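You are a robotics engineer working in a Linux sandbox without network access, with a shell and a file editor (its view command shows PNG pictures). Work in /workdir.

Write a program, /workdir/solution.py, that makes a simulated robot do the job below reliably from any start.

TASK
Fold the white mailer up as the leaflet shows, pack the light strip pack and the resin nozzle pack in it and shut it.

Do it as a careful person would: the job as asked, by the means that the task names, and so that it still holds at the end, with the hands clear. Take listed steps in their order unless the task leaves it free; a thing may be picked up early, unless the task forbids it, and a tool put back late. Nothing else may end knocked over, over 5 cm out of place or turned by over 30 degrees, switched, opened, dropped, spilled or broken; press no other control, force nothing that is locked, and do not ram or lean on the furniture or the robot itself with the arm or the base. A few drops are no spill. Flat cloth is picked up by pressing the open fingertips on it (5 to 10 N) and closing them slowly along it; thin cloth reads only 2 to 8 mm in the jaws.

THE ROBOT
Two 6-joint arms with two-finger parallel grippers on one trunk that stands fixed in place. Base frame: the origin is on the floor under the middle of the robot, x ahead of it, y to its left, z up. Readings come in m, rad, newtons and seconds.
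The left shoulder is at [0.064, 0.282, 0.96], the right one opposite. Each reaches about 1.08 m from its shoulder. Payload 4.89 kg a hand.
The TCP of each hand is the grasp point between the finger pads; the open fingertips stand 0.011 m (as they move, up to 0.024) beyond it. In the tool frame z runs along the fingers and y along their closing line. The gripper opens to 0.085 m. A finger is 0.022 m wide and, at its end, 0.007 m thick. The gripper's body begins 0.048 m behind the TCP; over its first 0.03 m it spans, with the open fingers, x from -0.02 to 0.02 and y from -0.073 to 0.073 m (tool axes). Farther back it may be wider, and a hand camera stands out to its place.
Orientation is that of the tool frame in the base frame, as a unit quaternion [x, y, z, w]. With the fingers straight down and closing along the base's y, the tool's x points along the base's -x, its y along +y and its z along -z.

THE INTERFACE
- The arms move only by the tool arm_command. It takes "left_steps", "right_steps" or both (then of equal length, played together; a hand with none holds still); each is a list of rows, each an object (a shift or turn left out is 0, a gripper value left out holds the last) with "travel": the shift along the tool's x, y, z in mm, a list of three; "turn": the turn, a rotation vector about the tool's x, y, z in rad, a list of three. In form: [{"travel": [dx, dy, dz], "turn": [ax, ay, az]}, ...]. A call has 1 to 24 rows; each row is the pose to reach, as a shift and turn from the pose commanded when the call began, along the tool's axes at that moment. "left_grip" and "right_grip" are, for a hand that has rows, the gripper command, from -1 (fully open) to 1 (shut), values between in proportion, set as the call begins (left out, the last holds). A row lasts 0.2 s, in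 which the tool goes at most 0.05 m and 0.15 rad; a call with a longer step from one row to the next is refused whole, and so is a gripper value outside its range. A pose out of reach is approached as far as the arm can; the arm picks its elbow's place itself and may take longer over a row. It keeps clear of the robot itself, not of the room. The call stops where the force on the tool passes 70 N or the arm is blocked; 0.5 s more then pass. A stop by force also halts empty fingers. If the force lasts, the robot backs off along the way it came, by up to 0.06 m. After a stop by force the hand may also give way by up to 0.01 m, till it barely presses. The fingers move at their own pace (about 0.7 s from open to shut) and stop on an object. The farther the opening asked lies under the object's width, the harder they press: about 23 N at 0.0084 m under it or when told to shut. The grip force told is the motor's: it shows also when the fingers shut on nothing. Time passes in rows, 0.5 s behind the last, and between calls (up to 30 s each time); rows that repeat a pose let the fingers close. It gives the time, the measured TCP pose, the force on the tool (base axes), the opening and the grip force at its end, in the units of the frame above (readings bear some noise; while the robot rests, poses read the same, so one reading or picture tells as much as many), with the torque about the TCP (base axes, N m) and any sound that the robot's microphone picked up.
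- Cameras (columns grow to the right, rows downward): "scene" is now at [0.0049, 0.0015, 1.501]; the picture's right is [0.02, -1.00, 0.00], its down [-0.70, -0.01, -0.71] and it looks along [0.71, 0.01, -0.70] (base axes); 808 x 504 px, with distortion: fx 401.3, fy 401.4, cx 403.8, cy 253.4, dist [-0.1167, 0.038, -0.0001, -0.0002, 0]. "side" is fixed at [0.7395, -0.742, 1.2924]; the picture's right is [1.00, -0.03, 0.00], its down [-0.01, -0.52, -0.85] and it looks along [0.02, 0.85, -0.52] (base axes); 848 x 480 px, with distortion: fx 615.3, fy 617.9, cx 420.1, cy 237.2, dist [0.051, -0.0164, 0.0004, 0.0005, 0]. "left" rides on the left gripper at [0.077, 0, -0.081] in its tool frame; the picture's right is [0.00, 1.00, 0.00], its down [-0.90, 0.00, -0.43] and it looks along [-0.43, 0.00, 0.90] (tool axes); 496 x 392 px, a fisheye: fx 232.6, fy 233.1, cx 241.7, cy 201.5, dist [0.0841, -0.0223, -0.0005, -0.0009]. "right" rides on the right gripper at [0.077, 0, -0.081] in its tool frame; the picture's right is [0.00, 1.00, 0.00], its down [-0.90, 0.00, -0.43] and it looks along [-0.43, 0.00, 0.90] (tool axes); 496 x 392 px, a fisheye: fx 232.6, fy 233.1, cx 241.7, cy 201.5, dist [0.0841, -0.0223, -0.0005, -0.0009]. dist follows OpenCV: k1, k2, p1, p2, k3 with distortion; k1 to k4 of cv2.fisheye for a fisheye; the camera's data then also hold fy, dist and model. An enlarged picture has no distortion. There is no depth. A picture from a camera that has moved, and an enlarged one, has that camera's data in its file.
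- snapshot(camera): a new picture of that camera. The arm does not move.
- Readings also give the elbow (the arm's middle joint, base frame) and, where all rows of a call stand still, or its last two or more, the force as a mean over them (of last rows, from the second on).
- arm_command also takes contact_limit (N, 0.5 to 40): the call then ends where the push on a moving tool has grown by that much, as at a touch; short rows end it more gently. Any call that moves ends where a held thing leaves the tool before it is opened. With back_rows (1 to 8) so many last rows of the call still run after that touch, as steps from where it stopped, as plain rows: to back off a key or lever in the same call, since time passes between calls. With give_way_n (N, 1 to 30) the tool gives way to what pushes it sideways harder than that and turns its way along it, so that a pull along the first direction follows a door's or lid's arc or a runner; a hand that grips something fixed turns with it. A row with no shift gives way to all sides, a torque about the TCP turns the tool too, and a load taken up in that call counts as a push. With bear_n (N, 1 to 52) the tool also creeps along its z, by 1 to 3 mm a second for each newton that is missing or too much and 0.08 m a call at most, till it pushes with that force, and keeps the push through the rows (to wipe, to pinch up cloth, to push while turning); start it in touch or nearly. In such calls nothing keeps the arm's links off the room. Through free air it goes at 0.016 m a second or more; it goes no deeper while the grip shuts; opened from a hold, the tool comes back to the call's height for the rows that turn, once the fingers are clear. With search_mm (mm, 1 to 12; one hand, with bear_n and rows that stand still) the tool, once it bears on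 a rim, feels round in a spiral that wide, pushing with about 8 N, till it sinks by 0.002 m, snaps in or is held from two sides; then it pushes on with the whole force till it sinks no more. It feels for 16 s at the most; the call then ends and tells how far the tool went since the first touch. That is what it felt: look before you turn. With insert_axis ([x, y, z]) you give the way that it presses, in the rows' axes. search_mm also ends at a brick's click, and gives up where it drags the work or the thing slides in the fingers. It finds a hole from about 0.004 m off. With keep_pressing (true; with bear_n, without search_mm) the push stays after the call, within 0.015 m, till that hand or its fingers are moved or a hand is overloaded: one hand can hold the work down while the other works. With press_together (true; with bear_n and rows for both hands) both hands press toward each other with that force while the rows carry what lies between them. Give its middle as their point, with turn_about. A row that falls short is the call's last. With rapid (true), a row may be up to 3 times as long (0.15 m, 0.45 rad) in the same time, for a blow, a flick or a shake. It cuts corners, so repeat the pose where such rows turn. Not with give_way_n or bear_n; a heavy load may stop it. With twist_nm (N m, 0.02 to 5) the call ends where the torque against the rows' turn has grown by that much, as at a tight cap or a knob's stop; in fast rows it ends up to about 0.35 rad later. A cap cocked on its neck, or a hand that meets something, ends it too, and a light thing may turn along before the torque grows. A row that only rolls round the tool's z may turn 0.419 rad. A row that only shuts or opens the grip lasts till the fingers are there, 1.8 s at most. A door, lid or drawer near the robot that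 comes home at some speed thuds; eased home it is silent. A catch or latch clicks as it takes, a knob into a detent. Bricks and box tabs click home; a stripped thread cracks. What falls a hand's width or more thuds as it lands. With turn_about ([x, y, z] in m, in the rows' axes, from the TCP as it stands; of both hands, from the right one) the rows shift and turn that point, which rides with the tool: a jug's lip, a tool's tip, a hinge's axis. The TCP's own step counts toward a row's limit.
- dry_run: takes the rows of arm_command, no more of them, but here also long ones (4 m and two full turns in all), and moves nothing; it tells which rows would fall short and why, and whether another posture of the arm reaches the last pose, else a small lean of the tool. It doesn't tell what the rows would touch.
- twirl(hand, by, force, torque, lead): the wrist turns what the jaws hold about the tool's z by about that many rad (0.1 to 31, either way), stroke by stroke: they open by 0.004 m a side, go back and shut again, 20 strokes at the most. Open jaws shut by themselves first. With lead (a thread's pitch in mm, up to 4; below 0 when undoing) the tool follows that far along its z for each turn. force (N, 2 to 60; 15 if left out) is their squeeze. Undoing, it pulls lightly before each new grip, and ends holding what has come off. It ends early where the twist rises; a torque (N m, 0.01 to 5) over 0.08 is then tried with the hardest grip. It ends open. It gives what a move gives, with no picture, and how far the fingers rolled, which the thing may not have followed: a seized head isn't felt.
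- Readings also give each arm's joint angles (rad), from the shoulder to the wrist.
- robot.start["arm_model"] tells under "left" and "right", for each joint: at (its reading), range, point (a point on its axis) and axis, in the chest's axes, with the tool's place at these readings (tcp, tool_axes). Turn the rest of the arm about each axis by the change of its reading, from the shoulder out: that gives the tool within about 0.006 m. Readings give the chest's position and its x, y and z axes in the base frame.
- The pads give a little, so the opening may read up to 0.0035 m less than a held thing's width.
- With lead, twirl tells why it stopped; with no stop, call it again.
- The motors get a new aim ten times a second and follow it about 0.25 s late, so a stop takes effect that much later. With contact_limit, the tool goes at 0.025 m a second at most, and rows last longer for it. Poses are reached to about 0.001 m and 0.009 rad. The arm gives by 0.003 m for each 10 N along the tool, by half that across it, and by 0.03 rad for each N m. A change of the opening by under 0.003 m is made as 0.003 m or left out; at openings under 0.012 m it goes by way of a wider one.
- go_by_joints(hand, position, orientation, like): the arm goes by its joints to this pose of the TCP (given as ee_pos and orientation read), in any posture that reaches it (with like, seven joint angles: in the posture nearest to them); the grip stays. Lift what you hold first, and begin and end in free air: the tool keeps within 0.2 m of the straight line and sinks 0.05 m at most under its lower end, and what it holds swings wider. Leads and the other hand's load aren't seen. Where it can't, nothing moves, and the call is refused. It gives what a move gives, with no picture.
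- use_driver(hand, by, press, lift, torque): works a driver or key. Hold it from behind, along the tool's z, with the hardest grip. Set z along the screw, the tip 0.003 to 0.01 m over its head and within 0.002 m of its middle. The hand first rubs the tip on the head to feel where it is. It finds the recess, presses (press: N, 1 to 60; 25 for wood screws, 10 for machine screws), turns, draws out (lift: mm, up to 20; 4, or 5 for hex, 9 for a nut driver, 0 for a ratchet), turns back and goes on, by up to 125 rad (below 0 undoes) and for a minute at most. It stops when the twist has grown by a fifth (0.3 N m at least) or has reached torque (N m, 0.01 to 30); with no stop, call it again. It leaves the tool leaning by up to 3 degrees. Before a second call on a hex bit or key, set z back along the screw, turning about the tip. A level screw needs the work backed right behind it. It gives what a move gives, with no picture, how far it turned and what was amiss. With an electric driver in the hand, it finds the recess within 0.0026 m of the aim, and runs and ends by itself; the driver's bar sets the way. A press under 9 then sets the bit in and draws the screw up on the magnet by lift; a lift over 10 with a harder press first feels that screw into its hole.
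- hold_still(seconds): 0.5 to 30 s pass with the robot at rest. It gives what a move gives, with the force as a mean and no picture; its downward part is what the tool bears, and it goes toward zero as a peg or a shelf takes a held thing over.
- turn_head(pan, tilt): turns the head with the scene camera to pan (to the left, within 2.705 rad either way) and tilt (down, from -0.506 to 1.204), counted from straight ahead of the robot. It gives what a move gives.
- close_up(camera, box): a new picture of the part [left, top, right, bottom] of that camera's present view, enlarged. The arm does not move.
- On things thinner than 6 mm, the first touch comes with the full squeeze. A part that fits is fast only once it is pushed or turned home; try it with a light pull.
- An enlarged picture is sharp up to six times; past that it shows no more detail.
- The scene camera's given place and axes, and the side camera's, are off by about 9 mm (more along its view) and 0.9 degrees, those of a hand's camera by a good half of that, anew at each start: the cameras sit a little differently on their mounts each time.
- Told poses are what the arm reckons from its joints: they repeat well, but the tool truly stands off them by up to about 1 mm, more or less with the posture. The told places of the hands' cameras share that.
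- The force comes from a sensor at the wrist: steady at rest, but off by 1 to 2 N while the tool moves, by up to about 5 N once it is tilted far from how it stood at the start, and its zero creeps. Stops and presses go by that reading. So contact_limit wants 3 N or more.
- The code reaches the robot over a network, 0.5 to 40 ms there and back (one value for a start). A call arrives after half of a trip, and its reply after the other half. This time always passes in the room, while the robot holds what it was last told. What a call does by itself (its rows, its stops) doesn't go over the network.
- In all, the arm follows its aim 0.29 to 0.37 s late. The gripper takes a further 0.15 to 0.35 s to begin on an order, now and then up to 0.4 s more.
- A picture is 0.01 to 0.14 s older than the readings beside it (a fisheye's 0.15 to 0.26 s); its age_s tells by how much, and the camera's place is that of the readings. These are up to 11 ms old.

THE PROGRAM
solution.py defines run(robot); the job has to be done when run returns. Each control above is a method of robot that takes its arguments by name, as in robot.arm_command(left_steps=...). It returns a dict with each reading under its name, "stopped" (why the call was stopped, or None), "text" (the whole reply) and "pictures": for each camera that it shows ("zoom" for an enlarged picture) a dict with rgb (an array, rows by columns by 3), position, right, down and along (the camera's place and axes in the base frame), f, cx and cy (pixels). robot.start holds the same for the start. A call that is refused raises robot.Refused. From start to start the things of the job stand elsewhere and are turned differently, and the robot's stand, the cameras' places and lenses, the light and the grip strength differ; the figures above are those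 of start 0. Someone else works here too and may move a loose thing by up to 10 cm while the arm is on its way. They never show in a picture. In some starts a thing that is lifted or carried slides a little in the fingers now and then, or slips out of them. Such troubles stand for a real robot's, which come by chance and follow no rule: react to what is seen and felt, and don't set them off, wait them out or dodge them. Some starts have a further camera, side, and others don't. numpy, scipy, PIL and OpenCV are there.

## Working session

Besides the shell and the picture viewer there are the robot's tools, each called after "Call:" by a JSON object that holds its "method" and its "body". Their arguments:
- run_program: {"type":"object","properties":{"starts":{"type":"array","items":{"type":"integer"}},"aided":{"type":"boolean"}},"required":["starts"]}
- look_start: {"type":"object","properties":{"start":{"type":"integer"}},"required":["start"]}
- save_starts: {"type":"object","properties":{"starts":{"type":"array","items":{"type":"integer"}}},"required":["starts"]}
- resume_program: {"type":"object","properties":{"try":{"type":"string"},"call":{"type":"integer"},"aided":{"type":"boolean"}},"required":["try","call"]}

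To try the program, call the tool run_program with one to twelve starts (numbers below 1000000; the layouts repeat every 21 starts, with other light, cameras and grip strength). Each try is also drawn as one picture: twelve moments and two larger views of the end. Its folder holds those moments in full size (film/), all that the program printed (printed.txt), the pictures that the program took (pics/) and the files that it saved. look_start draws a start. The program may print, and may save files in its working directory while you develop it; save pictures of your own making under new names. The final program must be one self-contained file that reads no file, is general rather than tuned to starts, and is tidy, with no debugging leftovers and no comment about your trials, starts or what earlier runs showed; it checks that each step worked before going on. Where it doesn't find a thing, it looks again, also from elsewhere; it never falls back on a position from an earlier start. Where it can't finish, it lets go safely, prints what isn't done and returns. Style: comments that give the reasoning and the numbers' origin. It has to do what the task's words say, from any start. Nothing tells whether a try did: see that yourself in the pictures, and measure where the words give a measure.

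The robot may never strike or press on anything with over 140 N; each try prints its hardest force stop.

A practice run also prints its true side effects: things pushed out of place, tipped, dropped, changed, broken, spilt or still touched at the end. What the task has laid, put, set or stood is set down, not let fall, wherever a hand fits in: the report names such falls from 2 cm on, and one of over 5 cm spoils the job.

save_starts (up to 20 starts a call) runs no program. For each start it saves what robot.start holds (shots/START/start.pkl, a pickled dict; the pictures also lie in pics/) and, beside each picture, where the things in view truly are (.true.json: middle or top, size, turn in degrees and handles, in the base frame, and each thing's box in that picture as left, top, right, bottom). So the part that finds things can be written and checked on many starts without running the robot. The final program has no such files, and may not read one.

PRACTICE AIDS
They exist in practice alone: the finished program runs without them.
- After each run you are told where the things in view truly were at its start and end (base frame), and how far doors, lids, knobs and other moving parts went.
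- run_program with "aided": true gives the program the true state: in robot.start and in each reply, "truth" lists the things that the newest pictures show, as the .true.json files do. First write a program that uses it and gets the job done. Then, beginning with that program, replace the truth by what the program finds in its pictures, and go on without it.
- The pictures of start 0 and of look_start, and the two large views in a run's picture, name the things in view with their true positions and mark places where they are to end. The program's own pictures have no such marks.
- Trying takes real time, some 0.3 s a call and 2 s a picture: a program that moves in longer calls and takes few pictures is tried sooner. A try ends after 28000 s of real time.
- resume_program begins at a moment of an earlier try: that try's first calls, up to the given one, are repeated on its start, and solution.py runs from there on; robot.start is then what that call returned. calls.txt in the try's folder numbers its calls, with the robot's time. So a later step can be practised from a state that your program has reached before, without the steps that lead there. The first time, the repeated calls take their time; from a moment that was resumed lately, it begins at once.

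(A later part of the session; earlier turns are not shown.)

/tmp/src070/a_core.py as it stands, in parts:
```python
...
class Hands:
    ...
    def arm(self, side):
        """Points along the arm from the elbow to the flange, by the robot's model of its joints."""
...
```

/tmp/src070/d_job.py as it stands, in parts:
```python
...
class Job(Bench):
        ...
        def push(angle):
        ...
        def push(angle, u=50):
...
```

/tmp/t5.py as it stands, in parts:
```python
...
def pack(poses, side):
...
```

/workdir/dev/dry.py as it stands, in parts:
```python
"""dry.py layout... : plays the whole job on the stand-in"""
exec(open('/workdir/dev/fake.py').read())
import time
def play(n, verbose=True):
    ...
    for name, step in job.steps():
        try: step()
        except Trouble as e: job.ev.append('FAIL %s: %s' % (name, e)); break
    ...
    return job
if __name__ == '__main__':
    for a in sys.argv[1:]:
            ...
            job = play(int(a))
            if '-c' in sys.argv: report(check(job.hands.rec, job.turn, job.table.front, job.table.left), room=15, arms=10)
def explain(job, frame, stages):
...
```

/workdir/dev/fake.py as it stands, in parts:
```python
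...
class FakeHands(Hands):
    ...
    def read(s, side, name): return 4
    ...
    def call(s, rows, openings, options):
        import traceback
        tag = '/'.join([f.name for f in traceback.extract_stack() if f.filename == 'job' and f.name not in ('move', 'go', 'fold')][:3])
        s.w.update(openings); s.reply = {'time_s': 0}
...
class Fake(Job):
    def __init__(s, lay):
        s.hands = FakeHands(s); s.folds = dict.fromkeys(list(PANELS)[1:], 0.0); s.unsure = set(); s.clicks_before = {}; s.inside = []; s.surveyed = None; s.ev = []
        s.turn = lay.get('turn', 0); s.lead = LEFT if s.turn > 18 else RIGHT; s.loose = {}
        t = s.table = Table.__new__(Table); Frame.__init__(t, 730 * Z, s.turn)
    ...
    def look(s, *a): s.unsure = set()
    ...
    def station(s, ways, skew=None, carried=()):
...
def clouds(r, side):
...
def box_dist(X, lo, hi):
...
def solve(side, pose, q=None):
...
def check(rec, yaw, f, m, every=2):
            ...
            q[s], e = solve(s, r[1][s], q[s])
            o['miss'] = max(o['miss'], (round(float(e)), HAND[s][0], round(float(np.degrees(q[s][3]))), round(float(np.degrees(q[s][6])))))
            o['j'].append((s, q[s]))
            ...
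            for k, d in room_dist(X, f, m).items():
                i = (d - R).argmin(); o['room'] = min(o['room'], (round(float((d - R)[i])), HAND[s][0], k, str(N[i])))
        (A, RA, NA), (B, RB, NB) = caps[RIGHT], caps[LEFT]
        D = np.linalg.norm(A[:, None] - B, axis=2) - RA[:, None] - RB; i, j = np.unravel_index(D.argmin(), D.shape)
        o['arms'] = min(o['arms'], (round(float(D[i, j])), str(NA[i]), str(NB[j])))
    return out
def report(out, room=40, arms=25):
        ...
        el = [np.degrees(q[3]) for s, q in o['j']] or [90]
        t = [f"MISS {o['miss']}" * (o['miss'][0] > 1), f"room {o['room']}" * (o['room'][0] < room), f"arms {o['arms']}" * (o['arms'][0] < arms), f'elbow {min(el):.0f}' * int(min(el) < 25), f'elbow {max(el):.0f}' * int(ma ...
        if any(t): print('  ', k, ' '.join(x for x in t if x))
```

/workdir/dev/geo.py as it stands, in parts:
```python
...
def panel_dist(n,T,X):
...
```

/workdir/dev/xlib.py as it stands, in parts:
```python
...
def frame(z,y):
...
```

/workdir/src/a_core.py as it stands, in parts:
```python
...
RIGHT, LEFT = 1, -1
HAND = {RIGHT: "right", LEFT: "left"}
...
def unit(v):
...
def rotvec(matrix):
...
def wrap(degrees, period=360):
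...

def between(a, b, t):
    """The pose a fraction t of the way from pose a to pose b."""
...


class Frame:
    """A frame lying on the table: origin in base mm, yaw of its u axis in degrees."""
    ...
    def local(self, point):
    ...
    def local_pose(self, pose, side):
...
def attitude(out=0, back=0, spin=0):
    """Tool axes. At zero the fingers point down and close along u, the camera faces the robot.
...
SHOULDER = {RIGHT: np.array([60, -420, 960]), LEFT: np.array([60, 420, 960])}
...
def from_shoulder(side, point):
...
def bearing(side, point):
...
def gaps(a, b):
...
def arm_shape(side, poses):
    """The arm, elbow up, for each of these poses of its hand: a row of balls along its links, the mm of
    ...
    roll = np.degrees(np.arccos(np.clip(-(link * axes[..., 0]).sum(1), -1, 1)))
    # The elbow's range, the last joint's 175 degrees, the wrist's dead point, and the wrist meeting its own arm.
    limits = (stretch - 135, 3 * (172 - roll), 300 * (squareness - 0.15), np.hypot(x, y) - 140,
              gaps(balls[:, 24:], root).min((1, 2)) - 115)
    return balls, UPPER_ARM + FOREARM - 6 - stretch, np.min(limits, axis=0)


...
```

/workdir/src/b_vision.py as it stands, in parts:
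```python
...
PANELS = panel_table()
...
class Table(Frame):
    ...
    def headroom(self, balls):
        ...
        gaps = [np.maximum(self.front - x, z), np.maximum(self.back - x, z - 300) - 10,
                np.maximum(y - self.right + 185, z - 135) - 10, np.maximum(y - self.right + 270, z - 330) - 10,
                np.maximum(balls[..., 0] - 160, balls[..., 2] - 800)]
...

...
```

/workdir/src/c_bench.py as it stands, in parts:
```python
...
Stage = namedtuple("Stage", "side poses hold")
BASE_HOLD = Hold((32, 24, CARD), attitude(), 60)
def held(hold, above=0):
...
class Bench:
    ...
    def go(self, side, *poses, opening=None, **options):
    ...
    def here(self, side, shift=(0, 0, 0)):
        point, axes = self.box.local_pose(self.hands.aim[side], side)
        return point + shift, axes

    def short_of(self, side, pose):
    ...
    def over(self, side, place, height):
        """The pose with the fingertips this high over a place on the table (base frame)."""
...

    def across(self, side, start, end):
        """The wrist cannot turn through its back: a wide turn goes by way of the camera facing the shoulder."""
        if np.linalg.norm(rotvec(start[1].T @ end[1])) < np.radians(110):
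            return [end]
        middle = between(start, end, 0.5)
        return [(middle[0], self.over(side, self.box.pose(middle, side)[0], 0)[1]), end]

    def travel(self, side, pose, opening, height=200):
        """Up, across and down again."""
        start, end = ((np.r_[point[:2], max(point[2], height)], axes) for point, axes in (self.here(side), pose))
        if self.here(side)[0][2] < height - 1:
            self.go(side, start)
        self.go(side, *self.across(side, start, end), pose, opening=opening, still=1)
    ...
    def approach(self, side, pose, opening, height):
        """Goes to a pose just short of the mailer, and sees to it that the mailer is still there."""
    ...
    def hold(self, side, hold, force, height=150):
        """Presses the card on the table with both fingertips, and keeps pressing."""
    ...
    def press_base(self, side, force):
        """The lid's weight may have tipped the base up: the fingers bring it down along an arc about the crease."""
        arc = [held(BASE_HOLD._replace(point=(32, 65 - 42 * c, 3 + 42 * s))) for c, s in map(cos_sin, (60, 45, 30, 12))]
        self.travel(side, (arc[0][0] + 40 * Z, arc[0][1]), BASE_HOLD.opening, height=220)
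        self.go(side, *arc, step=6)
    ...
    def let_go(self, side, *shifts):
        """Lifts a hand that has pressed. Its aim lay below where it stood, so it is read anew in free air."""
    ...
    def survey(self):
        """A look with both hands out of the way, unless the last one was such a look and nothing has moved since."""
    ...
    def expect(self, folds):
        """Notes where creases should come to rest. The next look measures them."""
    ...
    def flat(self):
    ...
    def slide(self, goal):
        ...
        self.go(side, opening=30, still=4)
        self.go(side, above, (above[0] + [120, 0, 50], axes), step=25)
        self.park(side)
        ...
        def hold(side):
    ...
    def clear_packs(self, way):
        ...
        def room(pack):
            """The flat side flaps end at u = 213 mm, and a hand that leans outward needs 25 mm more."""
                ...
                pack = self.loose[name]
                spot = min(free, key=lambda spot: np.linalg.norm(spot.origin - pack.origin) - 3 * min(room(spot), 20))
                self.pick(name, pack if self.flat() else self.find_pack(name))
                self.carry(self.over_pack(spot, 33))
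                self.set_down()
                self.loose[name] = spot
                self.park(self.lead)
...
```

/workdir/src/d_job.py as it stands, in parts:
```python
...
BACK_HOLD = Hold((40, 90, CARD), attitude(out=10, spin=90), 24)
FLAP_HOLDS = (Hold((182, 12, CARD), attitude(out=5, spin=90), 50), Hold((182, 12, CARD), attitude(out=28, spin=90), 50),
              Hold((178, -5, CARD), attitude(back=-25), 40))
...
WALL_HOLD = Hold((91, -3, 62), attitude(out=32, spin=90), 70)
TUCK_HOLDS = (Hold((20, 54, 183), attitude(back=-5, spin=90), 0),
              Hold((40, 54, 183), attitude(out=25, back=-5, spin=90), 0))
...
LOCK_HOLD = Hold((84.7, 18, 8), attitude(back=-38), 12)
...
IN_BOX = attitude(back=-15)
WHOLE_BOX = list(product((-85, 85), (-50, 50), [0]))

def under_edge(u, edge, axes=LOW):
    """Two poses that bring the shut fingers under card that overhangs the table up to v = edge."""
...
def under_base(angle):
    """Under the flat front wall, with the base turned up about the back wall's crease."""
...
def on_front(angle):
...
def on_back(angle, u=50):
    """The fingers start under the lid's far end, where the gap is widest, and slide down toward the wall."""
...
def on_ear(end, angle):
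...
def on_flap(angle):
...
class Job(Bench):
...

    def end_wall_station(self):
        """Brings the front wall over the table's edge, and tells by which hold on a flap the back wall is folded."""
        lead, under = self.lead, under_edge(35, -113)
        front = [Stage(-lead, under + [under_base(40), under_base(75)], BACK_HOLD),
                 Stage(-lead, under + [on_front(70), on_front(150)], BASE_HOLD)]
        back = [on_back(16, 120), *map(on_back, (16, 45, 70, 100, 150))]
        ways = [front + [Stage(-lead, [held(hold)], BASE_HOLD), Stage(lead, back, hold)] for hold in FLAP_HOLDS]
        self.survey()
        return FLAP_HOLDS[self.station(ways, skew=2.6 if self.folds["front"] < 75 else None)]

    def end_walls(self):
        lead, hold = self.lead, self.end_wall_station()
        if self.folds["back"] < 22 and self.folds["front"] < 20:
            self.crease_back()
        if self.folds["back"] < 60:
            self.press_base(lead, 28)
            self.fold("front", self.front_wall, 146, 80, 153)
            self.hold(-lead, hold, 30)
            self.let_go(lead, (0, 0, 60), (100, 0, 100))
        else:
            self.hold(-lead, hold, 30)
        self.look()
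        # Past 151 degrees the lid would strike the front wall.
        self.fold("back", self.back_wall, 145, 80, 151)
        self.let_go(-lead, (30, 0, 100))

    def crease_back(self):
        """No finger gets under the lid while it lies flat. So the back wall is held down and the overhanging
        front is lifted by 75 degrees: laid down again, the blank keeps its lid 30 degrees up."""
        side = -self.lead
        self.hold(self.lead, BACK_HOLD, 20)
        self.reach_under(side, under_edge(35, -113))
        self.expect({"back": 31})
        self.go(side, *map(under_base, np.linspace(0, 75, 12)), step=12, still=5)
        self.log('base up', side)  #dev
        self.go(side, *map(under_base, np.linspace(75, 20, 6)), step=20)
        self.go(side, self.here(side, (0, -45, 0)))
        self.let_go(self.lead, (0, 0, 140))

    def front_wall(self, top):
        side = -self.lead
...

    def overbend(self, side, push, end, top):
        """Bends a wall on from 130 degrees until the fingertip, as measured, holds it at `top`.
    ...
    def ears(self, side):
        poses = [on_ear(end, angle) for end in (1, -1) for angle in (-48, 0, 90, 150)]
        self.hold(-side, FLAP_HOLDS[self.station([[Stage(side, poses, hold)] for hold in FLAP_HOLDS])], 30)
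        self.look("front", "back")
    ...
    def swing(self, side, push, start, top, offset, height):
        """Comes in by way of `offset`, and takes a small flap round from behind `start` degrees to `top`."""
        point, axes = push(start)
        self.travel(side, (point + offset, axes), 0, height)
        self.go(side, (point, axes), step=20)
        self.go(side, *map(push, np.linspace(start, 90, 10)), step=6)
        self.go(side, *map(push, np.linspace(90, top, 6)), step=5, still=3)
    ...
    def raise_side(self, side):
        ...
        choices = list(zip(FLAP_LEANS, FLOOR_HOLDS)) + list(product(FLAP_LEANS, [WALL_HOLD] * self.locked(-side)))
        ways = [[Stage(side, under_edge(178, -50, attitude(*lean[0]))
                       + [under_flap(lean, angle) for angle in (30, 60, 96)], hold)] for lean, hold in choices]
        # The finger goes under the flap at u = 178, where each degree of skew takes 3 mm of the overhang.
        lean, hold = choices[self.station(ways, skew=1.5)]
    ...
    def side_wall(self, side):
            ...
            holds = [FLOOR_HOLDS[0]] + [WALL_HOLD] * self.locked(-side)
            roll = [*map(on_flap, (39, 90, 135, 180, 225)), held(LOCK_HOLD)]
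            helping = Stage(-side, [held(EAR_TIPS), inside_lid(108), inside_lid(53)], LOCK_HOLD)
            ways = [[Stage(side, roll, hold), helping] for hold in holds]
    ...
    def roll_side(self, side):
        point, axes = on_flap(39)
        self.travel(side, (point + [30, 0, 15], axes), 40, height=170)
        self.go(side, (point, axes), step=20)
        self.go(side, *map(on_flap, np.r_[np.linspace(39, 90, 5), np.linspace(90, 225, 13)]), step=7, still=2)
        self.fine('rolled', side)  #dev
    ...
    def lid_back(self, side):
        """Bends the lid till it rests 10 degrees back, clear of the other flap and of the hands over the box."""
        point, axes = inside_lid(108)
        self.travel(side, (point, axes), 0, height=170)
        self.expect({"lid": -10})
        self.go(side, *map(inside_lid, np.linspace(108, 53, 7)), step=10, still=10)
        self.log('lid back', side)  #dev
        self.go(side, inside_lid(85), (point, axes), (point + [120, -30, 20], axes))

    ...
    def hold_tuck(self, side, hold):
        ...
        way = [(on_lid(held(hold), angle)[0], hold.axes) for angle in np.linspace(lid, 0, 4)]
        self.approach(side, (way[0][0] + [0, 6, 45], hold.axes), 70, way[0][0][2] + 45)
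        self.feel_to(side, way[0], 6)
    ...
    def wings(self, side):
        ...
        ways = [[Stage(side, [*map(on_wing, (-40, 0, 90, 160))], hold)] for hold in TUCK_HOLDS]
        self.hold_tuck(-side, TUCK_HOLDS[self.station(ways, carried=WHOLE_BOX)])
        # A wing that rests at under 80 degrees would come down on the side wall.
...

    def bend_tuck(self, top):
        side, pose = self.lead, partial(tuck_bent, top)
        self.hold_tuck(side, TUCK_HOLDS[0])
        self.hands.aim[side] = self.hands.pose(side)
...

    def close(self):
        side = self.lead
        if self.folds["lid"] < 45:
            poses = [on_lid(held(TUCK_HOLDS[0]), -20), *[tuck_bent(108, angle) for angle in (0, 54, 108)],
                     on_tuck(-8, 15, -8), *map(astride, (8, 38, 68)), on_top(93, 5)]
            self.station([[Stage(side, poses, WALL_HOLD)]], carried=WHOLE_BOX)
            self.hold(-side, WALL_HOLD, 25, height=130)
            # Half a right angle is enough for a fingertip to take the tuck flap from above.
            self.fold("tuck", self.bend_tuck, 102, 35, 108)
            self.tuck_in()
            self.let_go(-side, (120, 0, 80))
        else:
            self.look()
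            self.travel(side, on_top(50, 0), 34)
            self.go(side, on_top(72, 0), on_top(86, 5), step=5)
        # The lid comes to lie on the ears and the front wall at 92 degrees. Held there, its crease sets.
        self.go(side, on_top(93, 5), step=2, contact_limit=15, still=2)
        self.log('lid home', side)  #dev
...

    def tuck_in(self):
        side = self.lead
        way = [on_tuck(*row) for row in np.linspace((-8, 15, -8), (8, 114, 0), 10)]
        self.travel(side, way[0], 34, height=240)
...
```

```bash
cd /workdir; python3 - <<'EOF'
p='/workdir/src/c_bench.py'; s=open(p).read()
old=s[s.index('    def across(self, side, start, end):'):s.index('    def travel(')]
new='''    def across(self, side, start, end):
        """The way from one pose in free air to another, in a bow about the shoulder."""
        a, b = (from_shoulder(side, self.box.pose(pose, side)[0]) for pose in (start, end))
        point, axes = self.box.pose(between(start, end, 0.5), side)
        point += unit(a + b) * (np.linalg.norm(a) + np.linalg.norm(b) - np.linalg.norm(a + b)) / 2
        middle = self.box.local_pose((point, axes), side)
        if np.linalg.norm(rotvec(start[1].T @ end[1])) > np.radians(110):
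            # The wrist cannot turn through its back: a wide turn goes by way of the camera facing the shoulder.
            middle = middle[0], self.over(side, point, 0)[1]
        return [middle, end]

'''
s=s.replace(old,new)
open(p,'w').write(s)
p='/workdir/src/b_vision.py'; s=open(p).read()
s=s.replace("np.maximum(y - self.right + 185, z - 135) - 10,","np.maximum(y - self.right + 185, z - 135) - 35,")
open(p,'w').write(s)
p='/workdir/src/d_job.py'; s=open(p).read()
s=s.replace("WHOLE_BOX = list(product((-85, 85), (-50, 50), [0]))","WHOLE_BOX = list(product((-80, 80), (-46, 46), [0]))")
s=s.replace("self.hold_tuck(-side, TUCK_HOLDS[self.station(ways, carried=WHOLE_BOX)])","self.hold_tuck(-side, TUCK_HOLDS[self.station(ways)])")
old=s[s.index('    def close(self):'):s.index('        # The lid comes to lie')]
new='''    def close(self):
        side = self.lead
        if self.folds["lid"] < 45:
            poses = [(on_lid(held(TUCK_HOLDS[0]), -15)[0], TUCK_HOLDS[0].axes), tuck_bent(100, 50), tuck_bent(100, 100),
                     on_tuck(-8, 15, -8), *map(astride, (8, 38, 68)), on_top(93, 5)]
            sides = side, -side
            side = sides[self.station([[Stage(side, poses, WALL_HOLD)] for side in sides], carried=WHOLE_BOX)]
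            self.hold(-side, WALL_HOLD, 25, height=130)
            # Half a right angle is enough for a fingertip to take the tuck flap from above.
            self.fold("tuck", partial(self.bend_tuck, side), 102, 35, 108)
            self.tuck_in(side)
            self.let_go(-side, (120, 0, 80))
        else:
            self.look()
            self.travel(side, on_top(50, 0), 34)
            self.go(side, on_top(72, 0), on_top(86, 5), step=5)
'''
s=s.replace(old,new)
s=s.replace('''    def tuck_in(self):
        side = self.lead
''','''    def tuck_in(self, side):
''')
s=s.replace('''    def bend_tuck(self, top):
        side, pose = self.lead, partial(tuck_bent, top)
''','''    def bend_tuck(self, side, top):
        pose = partial(tuck_bent, top)
''')
s=s.replace('''            roll = [*map(on_flap, (39, 90, 135, 180, 225)), held(LOCK_HOLD)]
''','''            roll = [shifted(on_flap(39), (30, 0, 15)), *map(on_flap, (39, 90, 135, 180, 225)), held(LOCK_HOLD)]
''')
s=s.replace('''        point, axes = on_flap(39)
        self.travel(side, (point + [30, 0, 15], axes), 40, height=170)
        self.go(side, (point, axes), step=20)
''','''        self.travel(side, shifted(on_flap(39), (30, 0, 15)), 40, height=170)
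        self.go(side, on_flap(39), step=20)
''')
s=s.replace('''        point, axes = push(start)
        self.travel(side, (point + offset, axes), 0, height)
        self.go(side, (point, axes), step=20)
''','''        self.travel(side, shifted(push(start), offset), 0, height)
        self.go(side, push(start), step=20)
''')
s=s.replace('''        point, axes = inside_lid(108)
        self.travel(side, (point, axes), 0, height=170)
''','''        self.travel(side, inside_lid(108), 0, height=170)
''')
s=s.replace("inside_lid(85), (point, axes), (point + [120, -30, 20], axes))","inside_lid(85), inside_lid(108), shifted(inside_lid(108), (120, -30, 20)))")
s=s.replace("self.approach(side, (way[0][0] + [0, 6, 45], hold.axes), 70, way[0][0][2] + 45)","self.approach(side, shifted(way[0], (0, 6, 45)), 70, way[0][0][2] + 45)")
open(p,'w').write(s)
p='/workdir/src/a_core.py'; s=open(p).read()
s=s.replace('''def between(a, b, t):''','''def shifted(pose, shift):
    return pose[0] + shift, pose[1]


def between(a, b, t):''')
open(p,'w').write(s)
p='/workdir/src/c_bench.py'; s=open(p).read()
s=s.replace('''        point, axes = self.box.local_pose(self.hands.aim[side], side)
        return point + shift, axes
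''','''        return shifted(self.box.local_pose(self.hands.aim[side], side), shift)
''')
s=s.replace("self.travel(side, (arc[0][0] + 40 * Z, arc[0][1]), BASE_HOLD.opening, height=220)","self.travel(side, shifted(arc[0], 40 * Z), BASE_HOLD.opening, height=220)")
s=s.replace("self.go(side, above, (above[0] + [120, 0, 50], axes), step=25)","self.go(side, above, shifted(above, (120, 0, 50)), step=25)")
open(p,'w').write(s)

p='/workdir/dev/fake.py'; s=open(p).read()
s=s.replace("tag = '/'.join([f.name for f in traceback.extract_stack() if f.filename == 'job' and f.name not in ('move', 'go', 'fold')][:3])","tag = s.job.step + ':' + '/'.join([f.name for f in traceback.extract_stack() if f.filename == 'job' and f.name not in ('move', 'go', 'fold')][1:4])")
s=s.replace("s.ev = []\n","s.ev = []; s.step = ''\n")
s=s.replace("o['miss'] = max(o['miss'], (round(float(e)), HAND[s][0], round(float(np.degrees(q[s][3]))), round(float(np.degrees(q[s][6])))))","loc = lambda s: r[3].local_pose(r[1][s], s)[0].round().astype(int).tolist()\n            o['miss'] = max(o['miss'], (round(float(e)), HAND[s][0], round(float(np.degrees(q[s][3]))), round(float(np.degrees(q[s][6]))), loc(s)))")
s=s.replace("HAND[s][0], k, str(N[i])))","HAND[s][0], k, str(N[i]), loc(s)))")
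s=s.replace("(round(float(D[i, j])), str(NA[i]), str(NB[j])))","(round(float(D[i, j])), str(NA[i]), str(NB[j]), loc(RIGHT), loc(LEFT)))")
s=s.replace("int(min(el) < 25)","int(min(el) < 15)").replace("int(max(el) > 150)","int(max(el) > 159)")
open(p,'w').write(s)
p='/workdir/dev/dry.py'; s=open(p).read()
s=s.replace("        try: step()","        job.step = ''.join(w[0] for w in name.split()[:-2]) + ' ' + ' '.join(name.split()[-2:])\n        try: step()")
s=s.replace("z - 135) - 10","z - 135) - 35")
open(p,'w').write(s)
EOF
for n in 0 1 3 11 19 20; do python3 dev/dry.py $n -c > /tmp/o$n.txt & done; wait; cat /tmp/o{0,1,3,11,19,20}.txt
```

```text
0 590 287 L(162,-260,0) d d (22,49,0)#0:20 | (22,49,0)#0:20 | (22,49,0)#0:49 | (22,49,0)#0:49 | (22,49,0)#0:39 (22,49,0)#0:43 | (22,49,0)#0:39 (22,49,0)#0:2 | s (62,49,0)#0:77 | (62,49,0)#0:77 | (62,49,0)#0:57 | (62,49,0)#0:86 | (62,49,0)#0:43 | 3s
1 640 137 d d (22,-101,0)#0:51 | (22,-101,0)#0:51 | (22,-101,0)#0:49 | (22,-101,0)#0:49 | (22,-101,0)#0:39 (22,-101,0)#0:43 | (22,-101,0)#0:39 (22,-101,0)#0:43 | s (62,-101,0)#0:77 | (62,-101,0)#0:77 | (62,-101,0)#0:44 | (62,-101,0)#0:89 | (62,-101,0)#0:43 | 2s
3 640 237 L(182,-350,0) d d (22,-1,0)#0:43 | (22,-1,0)#0:43 | (22,-1,0)#0:49 | (22,-1,0)#0:49 | (22,-1,0)#0:39 (22,-1,0)#0:43 | (22,-1,0)#0:39 (22,-1,0)#0:12 | s (62,-1,0)#0:77 | (62,-1,0)#0:77 | (62,-1,0)#0:64 | (62,-1,0)#0:91 | (62,-1,0)#0:43 | 2s
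11 690 287 L(82,-300,0) d d d (22,19,0)#0:5 | (22,19,0)#0:5 | (22,19,0)#0:38 | (22,19,0)#0:49 | (22,19,0)#0:39 (22,19,0)#0:43 | (22,19,0)#0:39 s (22,79,0)#0:26 | s (62,49,0)#0:77 | (62,49,0)#0:77 | (62,49,0)#0:53 | (62,49,0)#0:32 | (62,49,0)#1:43 | 4s
19 590 187 d (22,-51,0)#0:34 | (22,-51,0)#0:34 | (22,-51,0)#0:49 | (22,-51,0)#0:49 | (22,-51,0)#0:39 (22,-51,0)#0:43 | (22,-51,0)#0:39 (22,-51,0)#0:32 | s (62,-51,0)#0:77 | (62,-51,0)#0:77 | (62,-51,0)#0:75 | (62,-51,0)#0:90 | (62,-51,0)#0:43 | 2s
20 640 337 d d (22,98,0)#2:42 | (22,98,0)#2:42 | L(82,-300,0) R(192,-280,0) s (62,-51,-75)#0:18 | L(332,-300,0) R(362,-190,0) s (122,-35,-15)#2:23 | s (22,98,0)#0:27 s (62,53,-30)#0:21 | s (22,-216,0)#1:23 s (82,-66,-45)#1:20 | s (62,99,0)#0:34 | (62,99,0)#0:34 | s (22,98,-30)#0:21 | s (22,-96,-30)#1:20 | s (102,-21,-30)#0:24 | 21s
   ft right ears:ear/swing/travel arms (-67, 'w3', 'upper', [155, -99, 130], [184, 12, 25])
   ft right ears:ear/swing arms (-13, 'w3', 'upper', [122, -99, 43], [184, 12, 25])
   falt right wall:lock/square_walls/unclamp arms (3, 'w3', 'w2', [85, 3, 26], [86, -5, 83])
   falt left wall:station/survey/park MISS (51, 'l', 164, 12, [352, -43, 94]) elbow 164
   s the lid:bend_tuck MISS (70, 'l', 138, -91, [20, 48, 162])
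```

```bash
cd /workdir; cat > /tmp/a1.py <<'EOF'
__name__='x'
exec(open('/workdir/dev/dry.py').read())
job=play(20); pickle.dump([(r[0],r[1],r[2],(r[3].origin,r[3].yaw),r[4],r[5]) for r in job.hands.rec],open('/tmp/rec20.pkl','wb'))
q=None
for r in job.hands.rec:
    if LEFT not in r[5]: continue
    q,e=solve(LEFT,r[1][LEFT],q)
    if r[0] in ('s the lid:bend_tuck','falt left wall:station/survey/park'):
        b,st,lim=arm_shape(LEFT,[r[1][LEFT]])
        print(r[0][-10:],r[3].local_pose(r[1][LEFT],LEFT)[0].round(),np.degrees(q).round(),round(e),st.round(),lim.round(), round(np.linalg.norm(from_shoulder(LEFT,r[1][LEFT][0]))))
EOF
python3 /tmp/a1.py | cut -c1-170 | awk 'NR%2==0'
```

```text
urvey/park [250. -84.  67.] [ -9.  26.   0. 162. 213. 113.  32.] 0 [671.] [-18.] 325
urvey/park [318. -57.  85.] [-30.  16.   0. 164. 212. 103.  19.] 35 [707.] [-57.] 307
urvey/park [386. -29. 103.] [-52.  -1.   0. 164. 195.  93.   6.] 50 [715.] [-69.] 306
urvey/park [453.  -1. 122.] [-69. -12.   0. 164. 176.  87.  -4.] 0 [687.] [-46.] 322
urvey/park [521.  26. 140.] [-80. -13.   0. 157. 164.  85.  -9.] 0 [637.] [-5.] 352
urvey/park [589.  54. 159.] [-86.  -9.   0. 147. 155.  84. -10.] 0 [574.] [53.] 395
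urvey/park [650.  19. 181.] [-97. -14.   0. 143. 142.  84. -14.] 0 [549.] [71.] 386
urvey/park [711. -16. 204.] [-107.  -15.    0.  138.  132.   85.  -17.] 0 [511.] [102.] 389
urvey/park [772. -52. 226.] [-115.  -12.    0.  130.  124.   86.  -19.] 0 [464.] [136.] 406
urvey/park [834. -87. 249.] [-121.   -7.    0.  122.  116.   89.  -18.] 0 [410.] [170.] 433
:bend_tuck [ 20.  51. 206.] [ -29.    8.    0.  116.  133.   88. -103.] 0 [375.] [191.] 538
:bend_tuck [ 20.  49. 205.] [ -30.    6.    0.  122.  144.   86. -104.] 0 [412.] [173.] 536
:bend_tuck [ 20.  47. 204.] [ -31.    5.    0.  128.  156.   84. -104.] 0 [448.] [153.] 534
:bend_tuck [ 20.  45. 201.] [ -32.    5.    0.  133.  169.   81. -104.] 0 [483.] [131.] 532
:bend_tuck [ 20.  44. 198.] [ -33.    8.    0.  138.  183.   79. -104.] 0 [515.] [114.] 531
:bend_tuck [ 20.  43. 194.] [ -34.   12.    0.  142.  199.   76. -104.] 0 [541.] [101.] 530
:bend_tuck [ 20.  43. 189.] [ -36.   19.    0.  145.  216.   74. -103.] 0 [560.] [96.] 529
:bend_tuck [ 20.  43. 184.] [ -37.   28.    0.  146.  233.   71. -101.] 0 [568.] [66.] 529
:bend_tuck [ 20.  43. 178.] [-38.  38.   0. 146. 250.  69. -99.] 0 [565.] [40.] 530
:bend_tuck [ 20.  45. 172.] [-38.  47.   0. 144. 265.  67. -96.] 0 [549.] [32.] 531
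:bend_tuck [ 20.  47. 166.] [-39.  55.   0. 140. 273.  66. -93.] 31 [524.] [41.] 533
:bend_tuck [ 20.  47. 166.] [-39.  54.   0. 140. 273.  66. -93.] 23 [526.] [39.] 533
:bend_tuck [ 20.  44. 174.] [-38.  44.   0. 144. 261.  68. -97.] 0 [555.] [33.] 531
:bend_tuck [ 20.  43. 181.] [ -37.   33.    0.  146.  243.   70. -100.] 0 [568.] [50.] 530
:bend_tuck [ 20.  43. 187.] [ -36.   22.    0.  146.  222.   73. -102.] 0 [564.] [89.] 529
:bend_tuck [ 20.  43. 193.] [ -35.   13.    0.  143.  202.   76. -104.] 0 [545.] [99.] 530
:bend_tuck [ 20.  35. 205.] [ -34.    7.    0.  142.  190.   77. -104.] 0 [537.] [99.] 522
:bend_tuck [ 20.  18. 223.] [ -35.    1.    0.  143.  186.   76. -105.] 0 [547.] [87.] 505
:bend_tuck [ 57.   9. 237.] [ -42.   -3.    0.  144.  180.   72. -111.] 0 [550.] [82.] 496
:bend_tuck [133.   9. 247.] [ -54.   -4.    0.  141.  173.   65. -121.] 0 [534.] [93.] 505
```

```bash
cd /workdir; python3 - <<'EOF'
p='/workdir/src/c_bench.py'; s=open(p).read()
old=s[s.index('    def across(self, side, start, end):'):s.index('    def travel(')]
new='''    def across(self, side, start, end):
        """The way from one pose in free air to another, in a bow about the shoulder."""
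        start, end = self.box.pose(start, side), self.box.pose(end, side)
        frames = [Frame(SHOULDER[side], yaw - 90) for yaw in np.linspace(bearing(side, start[0]), bearing(side, end[0]), 5)]
        start, end = frames[0].local_pose(start, side), frames[-1].local_pose(end, side)
        middle = between(start, end, 0.5)
        if np.linalg.norm(rotvec(start[1].T @ end[1])) > np.radians(110):
            # The wrist cannot turn through its back: a wide turn goes by way of the camera facing the shoulder.
            middle = middle[0], attitude(back=-15)
        way = between(start, middle, 0.5), middle, between(middle, end, 0.5), end
        return [self.box.local_pose(frame.pose(pose, side), side) for frame, pose in zip(frames[1:], way)]

'''
s=s.replace(old,new)
s=s.replace('''                spot = min(free, key=lambda spot: np.linalg.norm(spot.origin - pack.origin) - 3 * min(room(spot), 20))
''','''                spot = min(free, key=lambda spot: np.linalg.norm(spot.origin - pack.origin) - 3 * min(room(spot), 20))
                if not self.flat():
                    # A box that has to be shifted this far will need the table's whole front part.
                    spot = max(free, key=lambda spot: table.local(spot.origin) @ (2, -1, 0))
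''')
open(p,'w').write(s)
p='/workdir/src/b_vision.py'; s=open(p).read()
s=s.replace("z - 135) - 35,","z - 135) - 45,")
open(p,'w').write(s)
p='/workdir/src/a_core.py'; s=open(p).read()
s=s.replace('''    # The elbow's range, the last joint's 175 degrees, the wrist's dead point, and the wrist meeting its own arm.
    limits = (stretch - 135, 3 * (172 - roll), 300 * (squareness - 0.15), np.hypot(x, y) - 140,
              gaps(balls[:, 24:], root).min((1, 2)) - 115)
''','''    forearm_pitch, link_pitch = (np.degrees(np.arctan2(way[:, 2], (way * ahead).sum(1))) for way in (end - elbow, link))
    # The ranges of the elbow and of the wrist's first and last joint, its dead point, and its meeting the own arm.
    limits = (stretch - 135, 3 * (165 - np.abs(wrap(link_pitch - forearm_pitch - 14))), 3 * (172 - roll),
              300 * (squareness - 0.15), np.hypot(x, y) - 140, gaps(balls[:, 24:], root).min((1, 2)) - 115)
''')
open(p,'w').write(s)
p='/workdir/src/d_job.py'; s=open(p).read()
old=s[s.index('    def end_wall_station(self):'):s.index('    def overbend(')]
new='''    def end_wall_station(self):
        """Brings the front wall over the table's edge. Tells which hand folds the back wall, and the other's hold."""
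        under, back = under_edge(35, -113), [on_back(16, 120), *map(on_back, (16, 45, 70, 100, 150))]
        choices = list(product((self.lead, -self.lead), FLAP_HOLDS))
        ways = [[Stage(-side, under + [under_base(40), under_base(75)], BACK_HOLD),
                 Stage(-side, under + [on_front(70), on_front(150), held(hold)], BASE_HOLD),
                 Stage(side, back, hold)] for side, hold in choices]
        self.survey()
        return choices[self.station(ways, skew=2.6 if self.folds["front"] < 75 else None)]

    def end_walls(self):
        side, hold = self.end_wall_station()
        if self.folds["back"] < 22 and self.folds["front"] < 20:
            self.crease_back(-side)
        if self.folds["back"] < 60:
            self.press_base(side, 28)
            self.fold("front", partial(self.front_wall, -side), 146, 80, 153)
            self.hold(-side, hold, 30)
            self.let_go(side, (0, 0, 60), (100, 0, 100))
        else:
            self.hold(-side, hold, 30)
        self.look()
        # Past 151 degrees the lid would strike the front wall.
        self.fold("back", partial(self.back_wall, side), 145, 80, 151)
        self.let_go(-side, (30, 0, 100))

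    def crease_back(self, side):
        """No finger gets under the lid while it lies flat. So the back wall is held down and the overhanging
        front is lifted by 75 degrees: laid down again, the blank keeps its lid 30 degrees up."""
        self.hold(-side, BACK_HOLD, 20)
        self.reach_under(side, under_edge(35, -113))
        self.expect({"back": 31})
        self.go(side, *map(under_base, np.linspace(0, 75, 12)), step=12, still=5)
        self.log('base up', side)  #dev
        self.go(side, *map(under_base, np.linspace(75, 20, 6)), step=20)
        self.go(side, self.here(side, (0, -45, 0)))
        self.go(side, self.here(side, (120, 0, 60)))
        self.let_go(-side, (0, 0, 140))

    def front_wall(self, side, top):
        self.reach_under(side, under_edge(35, -113))
        self.go(side, *map(on_front, np.linspace(0, 130, 14)), step=8, still=2)
        self.overbend(side, on_front, -1, top)
        self.go(side, self.here(side, (20, -30, 30)), self.here(side, (150, -30, 100)))

    def back_wall(self, side, top):
        self.travel(side, on_back(16, 120), 0)
        self.go(side, on_back(16), step=20)
        self.go(side, *map(on_back, np.linspace(16, 130, 20)), step=12, still=2)
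        self.overbend(side, on_back, 1, top)
        self.go(side, self.here(side, (130, 0, 20)))

'''
s=s.replace(old,new)
s=s.replace('''        poses = [on_ear(end, angle) for end in (1, -1) for angle in (-48, 0, 90, 150)]
''','''        poses = [shifted(on_ear(end, angle), (u, 0, z)) for end in (1, -1)
                 for angle, u, z in ((-48, 50, 95), (-48, 50, 30), (0, 0, 0), (90, 0, 0), (150, 0, 0))]
''')
s=s.replace('''        ways = [[Stage(side, under_edge(178, -50, attitude(*lean[0]))
                       + [under_flap(lean, angle) for angle in (30, 60, 96)], hold)] for lean, hold in choices]
''','''        ways = [[Stage(side, [*under_edge(178, -50, attitude(*lean[0])), under_flap(lean, 60), under_flap(lean, 96),
                              shifted(under_flap(lean, 33), (40, -50, 0))], hold)] for lean, hold in choices]
''')
open(p,'w').write(s)
p='/workdir/dev/dry.py'; s=open(p).read()
s=s.replace("z - 135) - 35","z - 135) - 45")
s=s.replace("if __name__ == '__main__':","""AB = {v: k for k, v in {n: (n if ' ' not in n else n[0].upper() + {'front ear': 'fe', 'back ear': 'be', 'wing': 'wing', 'wall': 'out', 'top': 'top', 'inner': 'in'}[n.split(' ', 1)[1]]) for n in PANELS}.items()}
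def grips(job, lim=12):
    \"\"\"gripper against card, table, packs and the other gripper, in free moves\"\"\"
    W = {}; T = job.table
    def put(k, v): W[k] = min(W.get(k, (1e9,)), v)
    for r in job.hands.rec:
        F = geo.frames({k: r[4].get(v, 0) for k, v in AB.items()}); free = re.search('travel|park|let_go|carry|unclamp|feel_to|pack:$|pick|set_down', r[0])
        for s in r[5]:
            X, N = clouds(r, s); L = r[3].local(X); loc = r[3].local_pose(r[1][s], s)[0].round().astype(int).tolist()
            if free and np.abs(L[:, :2]).max(1).min() < 300:
                for n in geo.PAN:
                    if n == 'base' or n[1:] in ('out', 'top', 'in', 'fe', 'be') and 'lock' in r[0] or n[1:] in ('out', 'top', 'in') and r[4][AB[n[0] + 'out']] < 5: continue
                    d = geo.panel_dist(n, F, L); i = d.argmin(); put((r[0], 'card'), (round(d[i]), n, HAND[s][0], str(N[i]), loc))
            P = T.local(X); d = box_dist(P, (T.front, T.right, -40), (T.front + 700, 2000, 0)); d[np.char.startswith(N, 'pad') | np.char.startswith(N, 'back')] += 10
            i = d.argmin(); put((r[0], 'table'), (round(d[i]), HAND[s][0], str(N[i]), loc))
            if not re.search('pick|carry|set_down|pack:$', r[0]):
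                for f in r[6].values():
                    d = box_dist(f.local(X), (-24, -42, 0), (24, 42, 17)); i = d.argmin(); put((r[0], 'pack'), (round(d[i]), HAND[s][0], str(N[i]), loc))
        if np.linalg.norm(r[1][RIGHT][0] - r[1][LEFT][0]) < 400:
            (A, NA), (B, NB) = clouds(r, RIGHT), clouds(r, LEFT); d, i = cKDTree(A).query(B, distance_upper_bound=60); k = d.argmin()
            if np.isfinite(d[k]): put((r[0], 'hands'), (round(d[k]), str(NA[i[k]]), str(NB[k])))
    for k, v in W.items():
        if v[0] < lim: print('     ', k, v)
if __name__ == '__main__':""")
s=s.replace("            if '-c' in sys.argv:","            if '-g' in sys.argv: grips(job)\n            if '-c' in sys.argv:")
open(p,'w').write(s)
EOF
for n in 0 11 20; do python3 dev/dry.py $n -c -g > /tmp/o$n.txt & done; wait; cat /tmp/o{0,11,20}.txt
```

```text
0 590 287 L(162,-260,0) d d (22,49,0)#0:20 | (22,49,0)#0:20 | (22,49,0)#0:36 | (22,49,0)#0:49 | (22,49,0)#0:39 (22,49,0)#0:43 | (22,49,0)#0:39 s (22,94,0)#0:29 | s (62,49,0)#0:77 | (62,49,0)#0:77 | (62,49,0)#0:47 | (62,49,0)#0:86 | (62,49,0)#0:43 | 1s
      ("ltbat table's edge:station/shift/clear_packs", 'pack') (-8, 'r', 'pad+', [263, 202, 27])
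      ("ltbat table's edge:station/shift/drag", 'table') (11, 'r', 'pad+', [2, -50, 15])
      ('ftfa back walls:crease_back/hold/feel_to', 'card') (8, 'back', 'r', 'pad-', [44, 90, 36])
      ('ftfa back walls:crease_back/reach_under/travel', 'card') (11, 'front', 'l', 'pad+', [49, -147, 12])
      ('ftfa back walls:crease_back/let_go', 'card') (-1, 'back', 'r', 'pad+', [44, 90, 36])
      ('falt left wall:raise_side/hold/feel_to', 'card') (-1, 'Rwing', 'r', 'coupler-', [51, -3, 36])
      ('falt left wall:raise_side/let_go', 'card') (-1, 'Rwing', 'r', 'coupler-', [51, -3, 36])
      ('falt left wall:hold/approach/travel', 'card') (4, 'lid', 'r', 'driver-', [51, -3, 99])
      ('falt left wall:hold/feel_to', 'card') (-1, 'Rwing', 'r', 'coupler-', [51, -3, 36])
      ('falt left wall:roll_side', 'table') (9, 'l', 'coupler+', [197, 2, 44])
      ('falt left wall:lock', 'table') (10, 'l', 'pad+', [85, 3, 26])
      ('falt left wall:lock/bear', 'table') (10, 'l', 'pad+', [85, 3, 26])
      ('falt left wall:lock/let_go', 'card') (-1, 'Rwing', 'r', 'coupler-', [51, -3, 36])
      ('falt left wall:lock/square_walls', 'table') (9, 'r', 'pad+', [86, -5, 25])
      ('falt left wall:lock/square_walls/unclamp', 'card') (5, 'front', 'r', 'palm', [86, -5, 25])
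      ('falt left wall:lock/square_walls/unclamp', 'table') (10, 'r', 'pad+', [86, -5, 25])
      ('falt left wall:lock/unclamp/open_jaws', 'card') (6, 'front', 'l', 'palm', [85, 3, 26])
      ('falt left wall:lock/unclamp/open_jaws', 'table') (11, 'l', 'pad+', [85, 3, 26])
      ('falt right wall:raise_side/hold/feel_to', 'card') (4, 'lid', 'l', 'driver+', [51, -3, 36])
      ('falt right wall:raise_side/let_go', 'card') (4, 'lid', 'l', 'driver+', [51, -3, 36])
      ('falt right wall:hold/feel_to', 'card') (4, 'lid', 'l', 'driver+', [51, -3, 36])
      ('falt right wall:roll_side', 'table') (9, 'r', 'coupler-', [197, 2, 44])
      ('falt right wall:lock', 'table') (10, 'r', 'pad+', [85, 3, 26])
      ('falt right wall:lock/bear', 'table') (10, 'r', 'pad+', [85, 3, 26])
      ('falt right wall:lock/let_go', 'card') (4, 'lid', 'l', 'driver+', [51, -3, 36])
      ('falt right wall:lock/unclamp/open_jaws', 'card') (5, 'front', 'r', 'palm', [85, 3, 26])
      ('falt right wall:lock/unclamp/open_jaws', 'table') (11, 'r', 'pad+', [85, 3, 26])
      ('falt right wall:lock/unclamp/let_go', 'card') (10, 'front', 'r', 'palm', [85, 3, 35])
      ('ptl strip pack:set_down', 'card') (1, 'Rin', 'r', 'coupler-', [19, -1, 27])
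      ('ptr nozzle pack:set_down', 'card') (0, 'Lin', 'r', 'coupler+', [-20, -1, 27])
      ('ftl right wing:let_go', 'card') (5, 'tuck', 'l', 'pad+', [20, 52, 216])
      ('ftl left wing:let_go', 'card') (5, 'tuck', 'r', 'pad-', [20, 52, 216])
      ('s the lid:hold/approach/travel', 'card') (4, 'Lwing', 'l', 'pad+', [100, -3, 101])
      ('s the lid:hold/feel_to', 'card') (4, 'Lwing', 'l', 'pad+', [100, -3, 86])
      ('s the lid:bend_tuck/hold_tuck/feel_to', 'card') (-1, 'tuck', 'r', 'pad+', [20, 75, 205])
      ('s the lid:tuck_in/travel', 'card') (9, 'tuck', 'r', 'backing+', [0, 93, 216])
      ('s the lid:let_go', 'card') (9, 'Ltop', 'l', 'pad-', [100, -3, 85])
11 690 287 L(92,-280,0) d d d (22,49,0)#3:11 | (22,49,0)#3:11 | (22,49,0)#0:36 | (22,49,0)#0:49 | (22,49,0)#0:39 (22,49,0)#0:43 | (22,49,0)#0:39 s (22,94,0)#0:29 | s (62,49,0)#0:77 | (62,49,0)#0:77 | (62,49,0)#0:48 | (62,49,0)#0:32 | (62,49,0)#1:43 | 2s
      ("ltbat table's edge:station/shift/clear_packs", 'pack') (-8, 'r', 'pad+', [-251, 202, 27])
      ("ltbat table's edge:station/shift/drag", 'table') (11, 'r', 'pad+', [-29, 68, 15])
      ('ftfa back walls:crease_back/hold/feel_to', 'card') (8, 'back', 'l', 'pad+', [44, 90, 36])
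      ('ftfa back walls:crease_back/reach_under/travel', 'card') (11, 'front', 'r', 'pad+', [49, -147, 12])
      ('ftfa back walls:crease_back/let_go', 'card') (-1, 'back', 'l', 'pad+', [44, 90, 45])
      ('falt left wall:raise_side/hold/feel_to', 'card') (-1, 'Rwing', 'r', 'coupler-', [51, -3, 36])
      ('falt left wall:raise_side/let_go', 'card') (-1, 'Rwing', 'r', 'coupler-', [51, -3, 36])
      ('falt left wall:hold/approach/travel', 'card') (4, 'lid', 'r', 'driver-', [51, -3, 99])
      ('falt left wall:hold/feel_to', 'card') (-1, 'Rwing', 'r', 'coupler-', [51, -3, 36])
      ('falt left wall:roll_side', 'table') (9, 'l', 'coupler+', [197, 2, 44])
      ('falt left wall:lock', 'table') (10, 'l', 'pad+', [85, 3, 26])
      ('falt left wall:lock/bear', 'table') (10, 'l', 'pad+', [85, 3, 26])
      ('falt left wall:lock/let_go', 'card') (-1, 'Rwing', 'r', 'coupler-', [51, -3, 36])
      ('falt left wall:lock/square_walls', 'table') (9, 'r', 'pad+', [86, -5, 25])
      ('falt left wall:lock/square_walls/unclamp', 'card') (5, 'front', 'r', 'palm', [86, -5, 25])
      ('falt left wall:lock/square_walls/unclamp', 'table') (10, 'r', 'pad+', [86, -5, 25])
      ('falt left wall:lock/unclamp/open_jaws', 'card') (6, 'front', 'l', 'palm', [85, 3, 26])
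      ('falt left wall:lock/unclamp/open_jaws', 'table') (11, 'l', 'pad+', [85, 3, 26])
      ('falt right wall:raise_side/hold/feel_to', 'card') (4, 'lid', 'l', 'driver+', [51, -3, 36])
      ('falt right wall:raise_side/let_go', 'card') (4, 'lid', 'l', 'driver+', [51, -3, 36])
      ('falt right wall:hold/feel_to', 'card') (4, 'lid', 'l', 'driver+', [51, -3, 36])
      ('falt right wall:roll_side', 'table') (9, 'r', 'coupler-', [197, 2, 44])
      ('falt right wall:lock', 'table') (10, 'r', 'pad+', [85, 3, 26])
      ('falt right wall:lock/bear', 'table') (10, 'r', 'pad+', [85, 3, 26])
      ('falt right wall:lock/let_go', 'card') (4, 'lid', 'l', 'driver+', [51, -3, 36])
      ('falt right wall:lock/unclamp/open_jaws', 'card') (5, 'front', 'r', 'palm', [85, 3, 26])
      ('falt right wall:lock/unclamp/open_jaws', 'table') (11, 'r', 'pad+', [85, 3, 26])
      ('falt right wall:lock/unclamp/let_go', 'card') (10, 'front', 'r', 'palm', [85, 3, 35])
      ('ptl strip pack:set_down', 'card') (1, 'Rin', 'r', 'coupler-', [19, -1, 27])
      ('ptr nozzle pack:set_down', 'card') (0, 'Lin', 'r', 'coupler+', [-20, -1, 27])
      ('ftl right wing:let_go', 'card') (5, 'tuck', 'l', 'pad+', [20, 52, 216])
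      ('ftl left wing:let_go', 'card') (5, 'tuck', 'r', 'pad-', [20, 52, 216])
      ('s the lid:hold/approach/travel', 'card') (4, 'Rwing', 'r', 'pad-', [100, -3, 101])
      ('s the lid:hold/feel_to', 'card') (4, 'Rwing', 'r', 'pad-', [100, -3, 86])
      ('s the lid:bend_tuck/hold_tuck/feel_to', 'card') (-1, 'tuck', 'l', 'pad-', [20, 75, 205])
      ('s the lid:tuck_in/travel', 'card') (9, 'tuck', 'l', 'backing-', [0, 93, 216])
      ('s the lid:let_go', 'card') (9, 'Rtop', 'r', 'pad+', [100, -3, 85])
20 640 337 d d (22,98,0)#2:42 | (22,98,0)#2:42 | s (22,98,-30)#0:13 | R(402,-300,0) s (122,39,-15)#2:20 | s (22,98,0)#0:27 s (62,53,-30)#0:21 | FAIL fold and lock the left wall: there is no free place for the light strip pack 11s
      ("ltbat table's edge:station/shift/drag", 'table') (11, 'l', 'pad+', [1, -83, 15])
      ('ftfa back walls:crease_back/hold/feel_to', 'card') (8, 'back', 'l', 'pad+', [44, 90, 36])
      ('ftfa back walls:crease_back/reach_under/travel', 'card') (11, 'front', 'r', 'pad+', [49, -147, 12])
      ('ftfa back walls:crease_back/let_go', 'card') (-1, 'back', 'l', 'pad+', [44, 90, 45])
      ('ftfa back walls:hold', 'table') (9, 'r', 'pad+', [178, -14, 24])
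      ('ft left ears:station/shift/clear_packs', 'pack') (-1, 'l', 'pad-', [-212, 320, 30])
      ('ft left ears:hold', 'table') (9, 'r', 'pad+', [178, -14, 24])
      ('falt right wall:raise_side/hold/feel_to', 'card') (-1, 'Lwing', 'l', 'coupler+', [51, -3, 36])
      ('falt right wall:raise_side/let_go', 'card') (-1, 'Lwing', 'l', 'coupler+', [51, -3, 36])
      ('falt right wall:hold/approach/travel', 'card') (4, 'lid', 'l', 'driver+', [51, -3, 99])
      ('falt right wall:hold/feel_to', 'card') (-1, 'Lwing', 'l', 'coupler+', [51, -3, 36])
      ('falt right wall:lock', 'table') (10, 'r', 'pad+', [85, 3, 26])
      ('falt right wall:lock/bear', 'table') (10, 'r', 'pad+', [85, 3, 26])
      ('falt right wall:lock/let_go', 'card') (-1, 'Lwing', 'l', 'coupler+', [51, -3, 36])
      ('falt right wall:lock/square_walls', 'table') (9, 'l', 'pad+', [86, -5, 25])
      ('falt right wall:lock/square_walls/unclamp', 'card') (5, 'front', 'l', 'palm', [86, -5, 25])
      ('falt right wall:lock/square_walls/unclamp', 'table') (10, 'l', 'pad+', [86, -5, 25])
      ('falt right wall:lock/unclamp/open_jaws', 'card') (6, 'front', 'r', 'palm', [85, 3, 26])
      ('falt right wall:lock/unclamp/open_jaws', 'table') (11, 'r', 'pad+', [85, 3, 26])
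   ft right ears:ear/swing arms (3, 'w3', 'upper', [109, -97, 33], [184, 12, 25])
   ft left ears:station/shift/clear_packs room (5, 'l', 'leaflet', 'w3', [194, 393, 148])
   falt right wall:lock/square_walls/unclamp arms (3, 'w3', 'w2', [85, 3, 26], [86, -5, 83])
```

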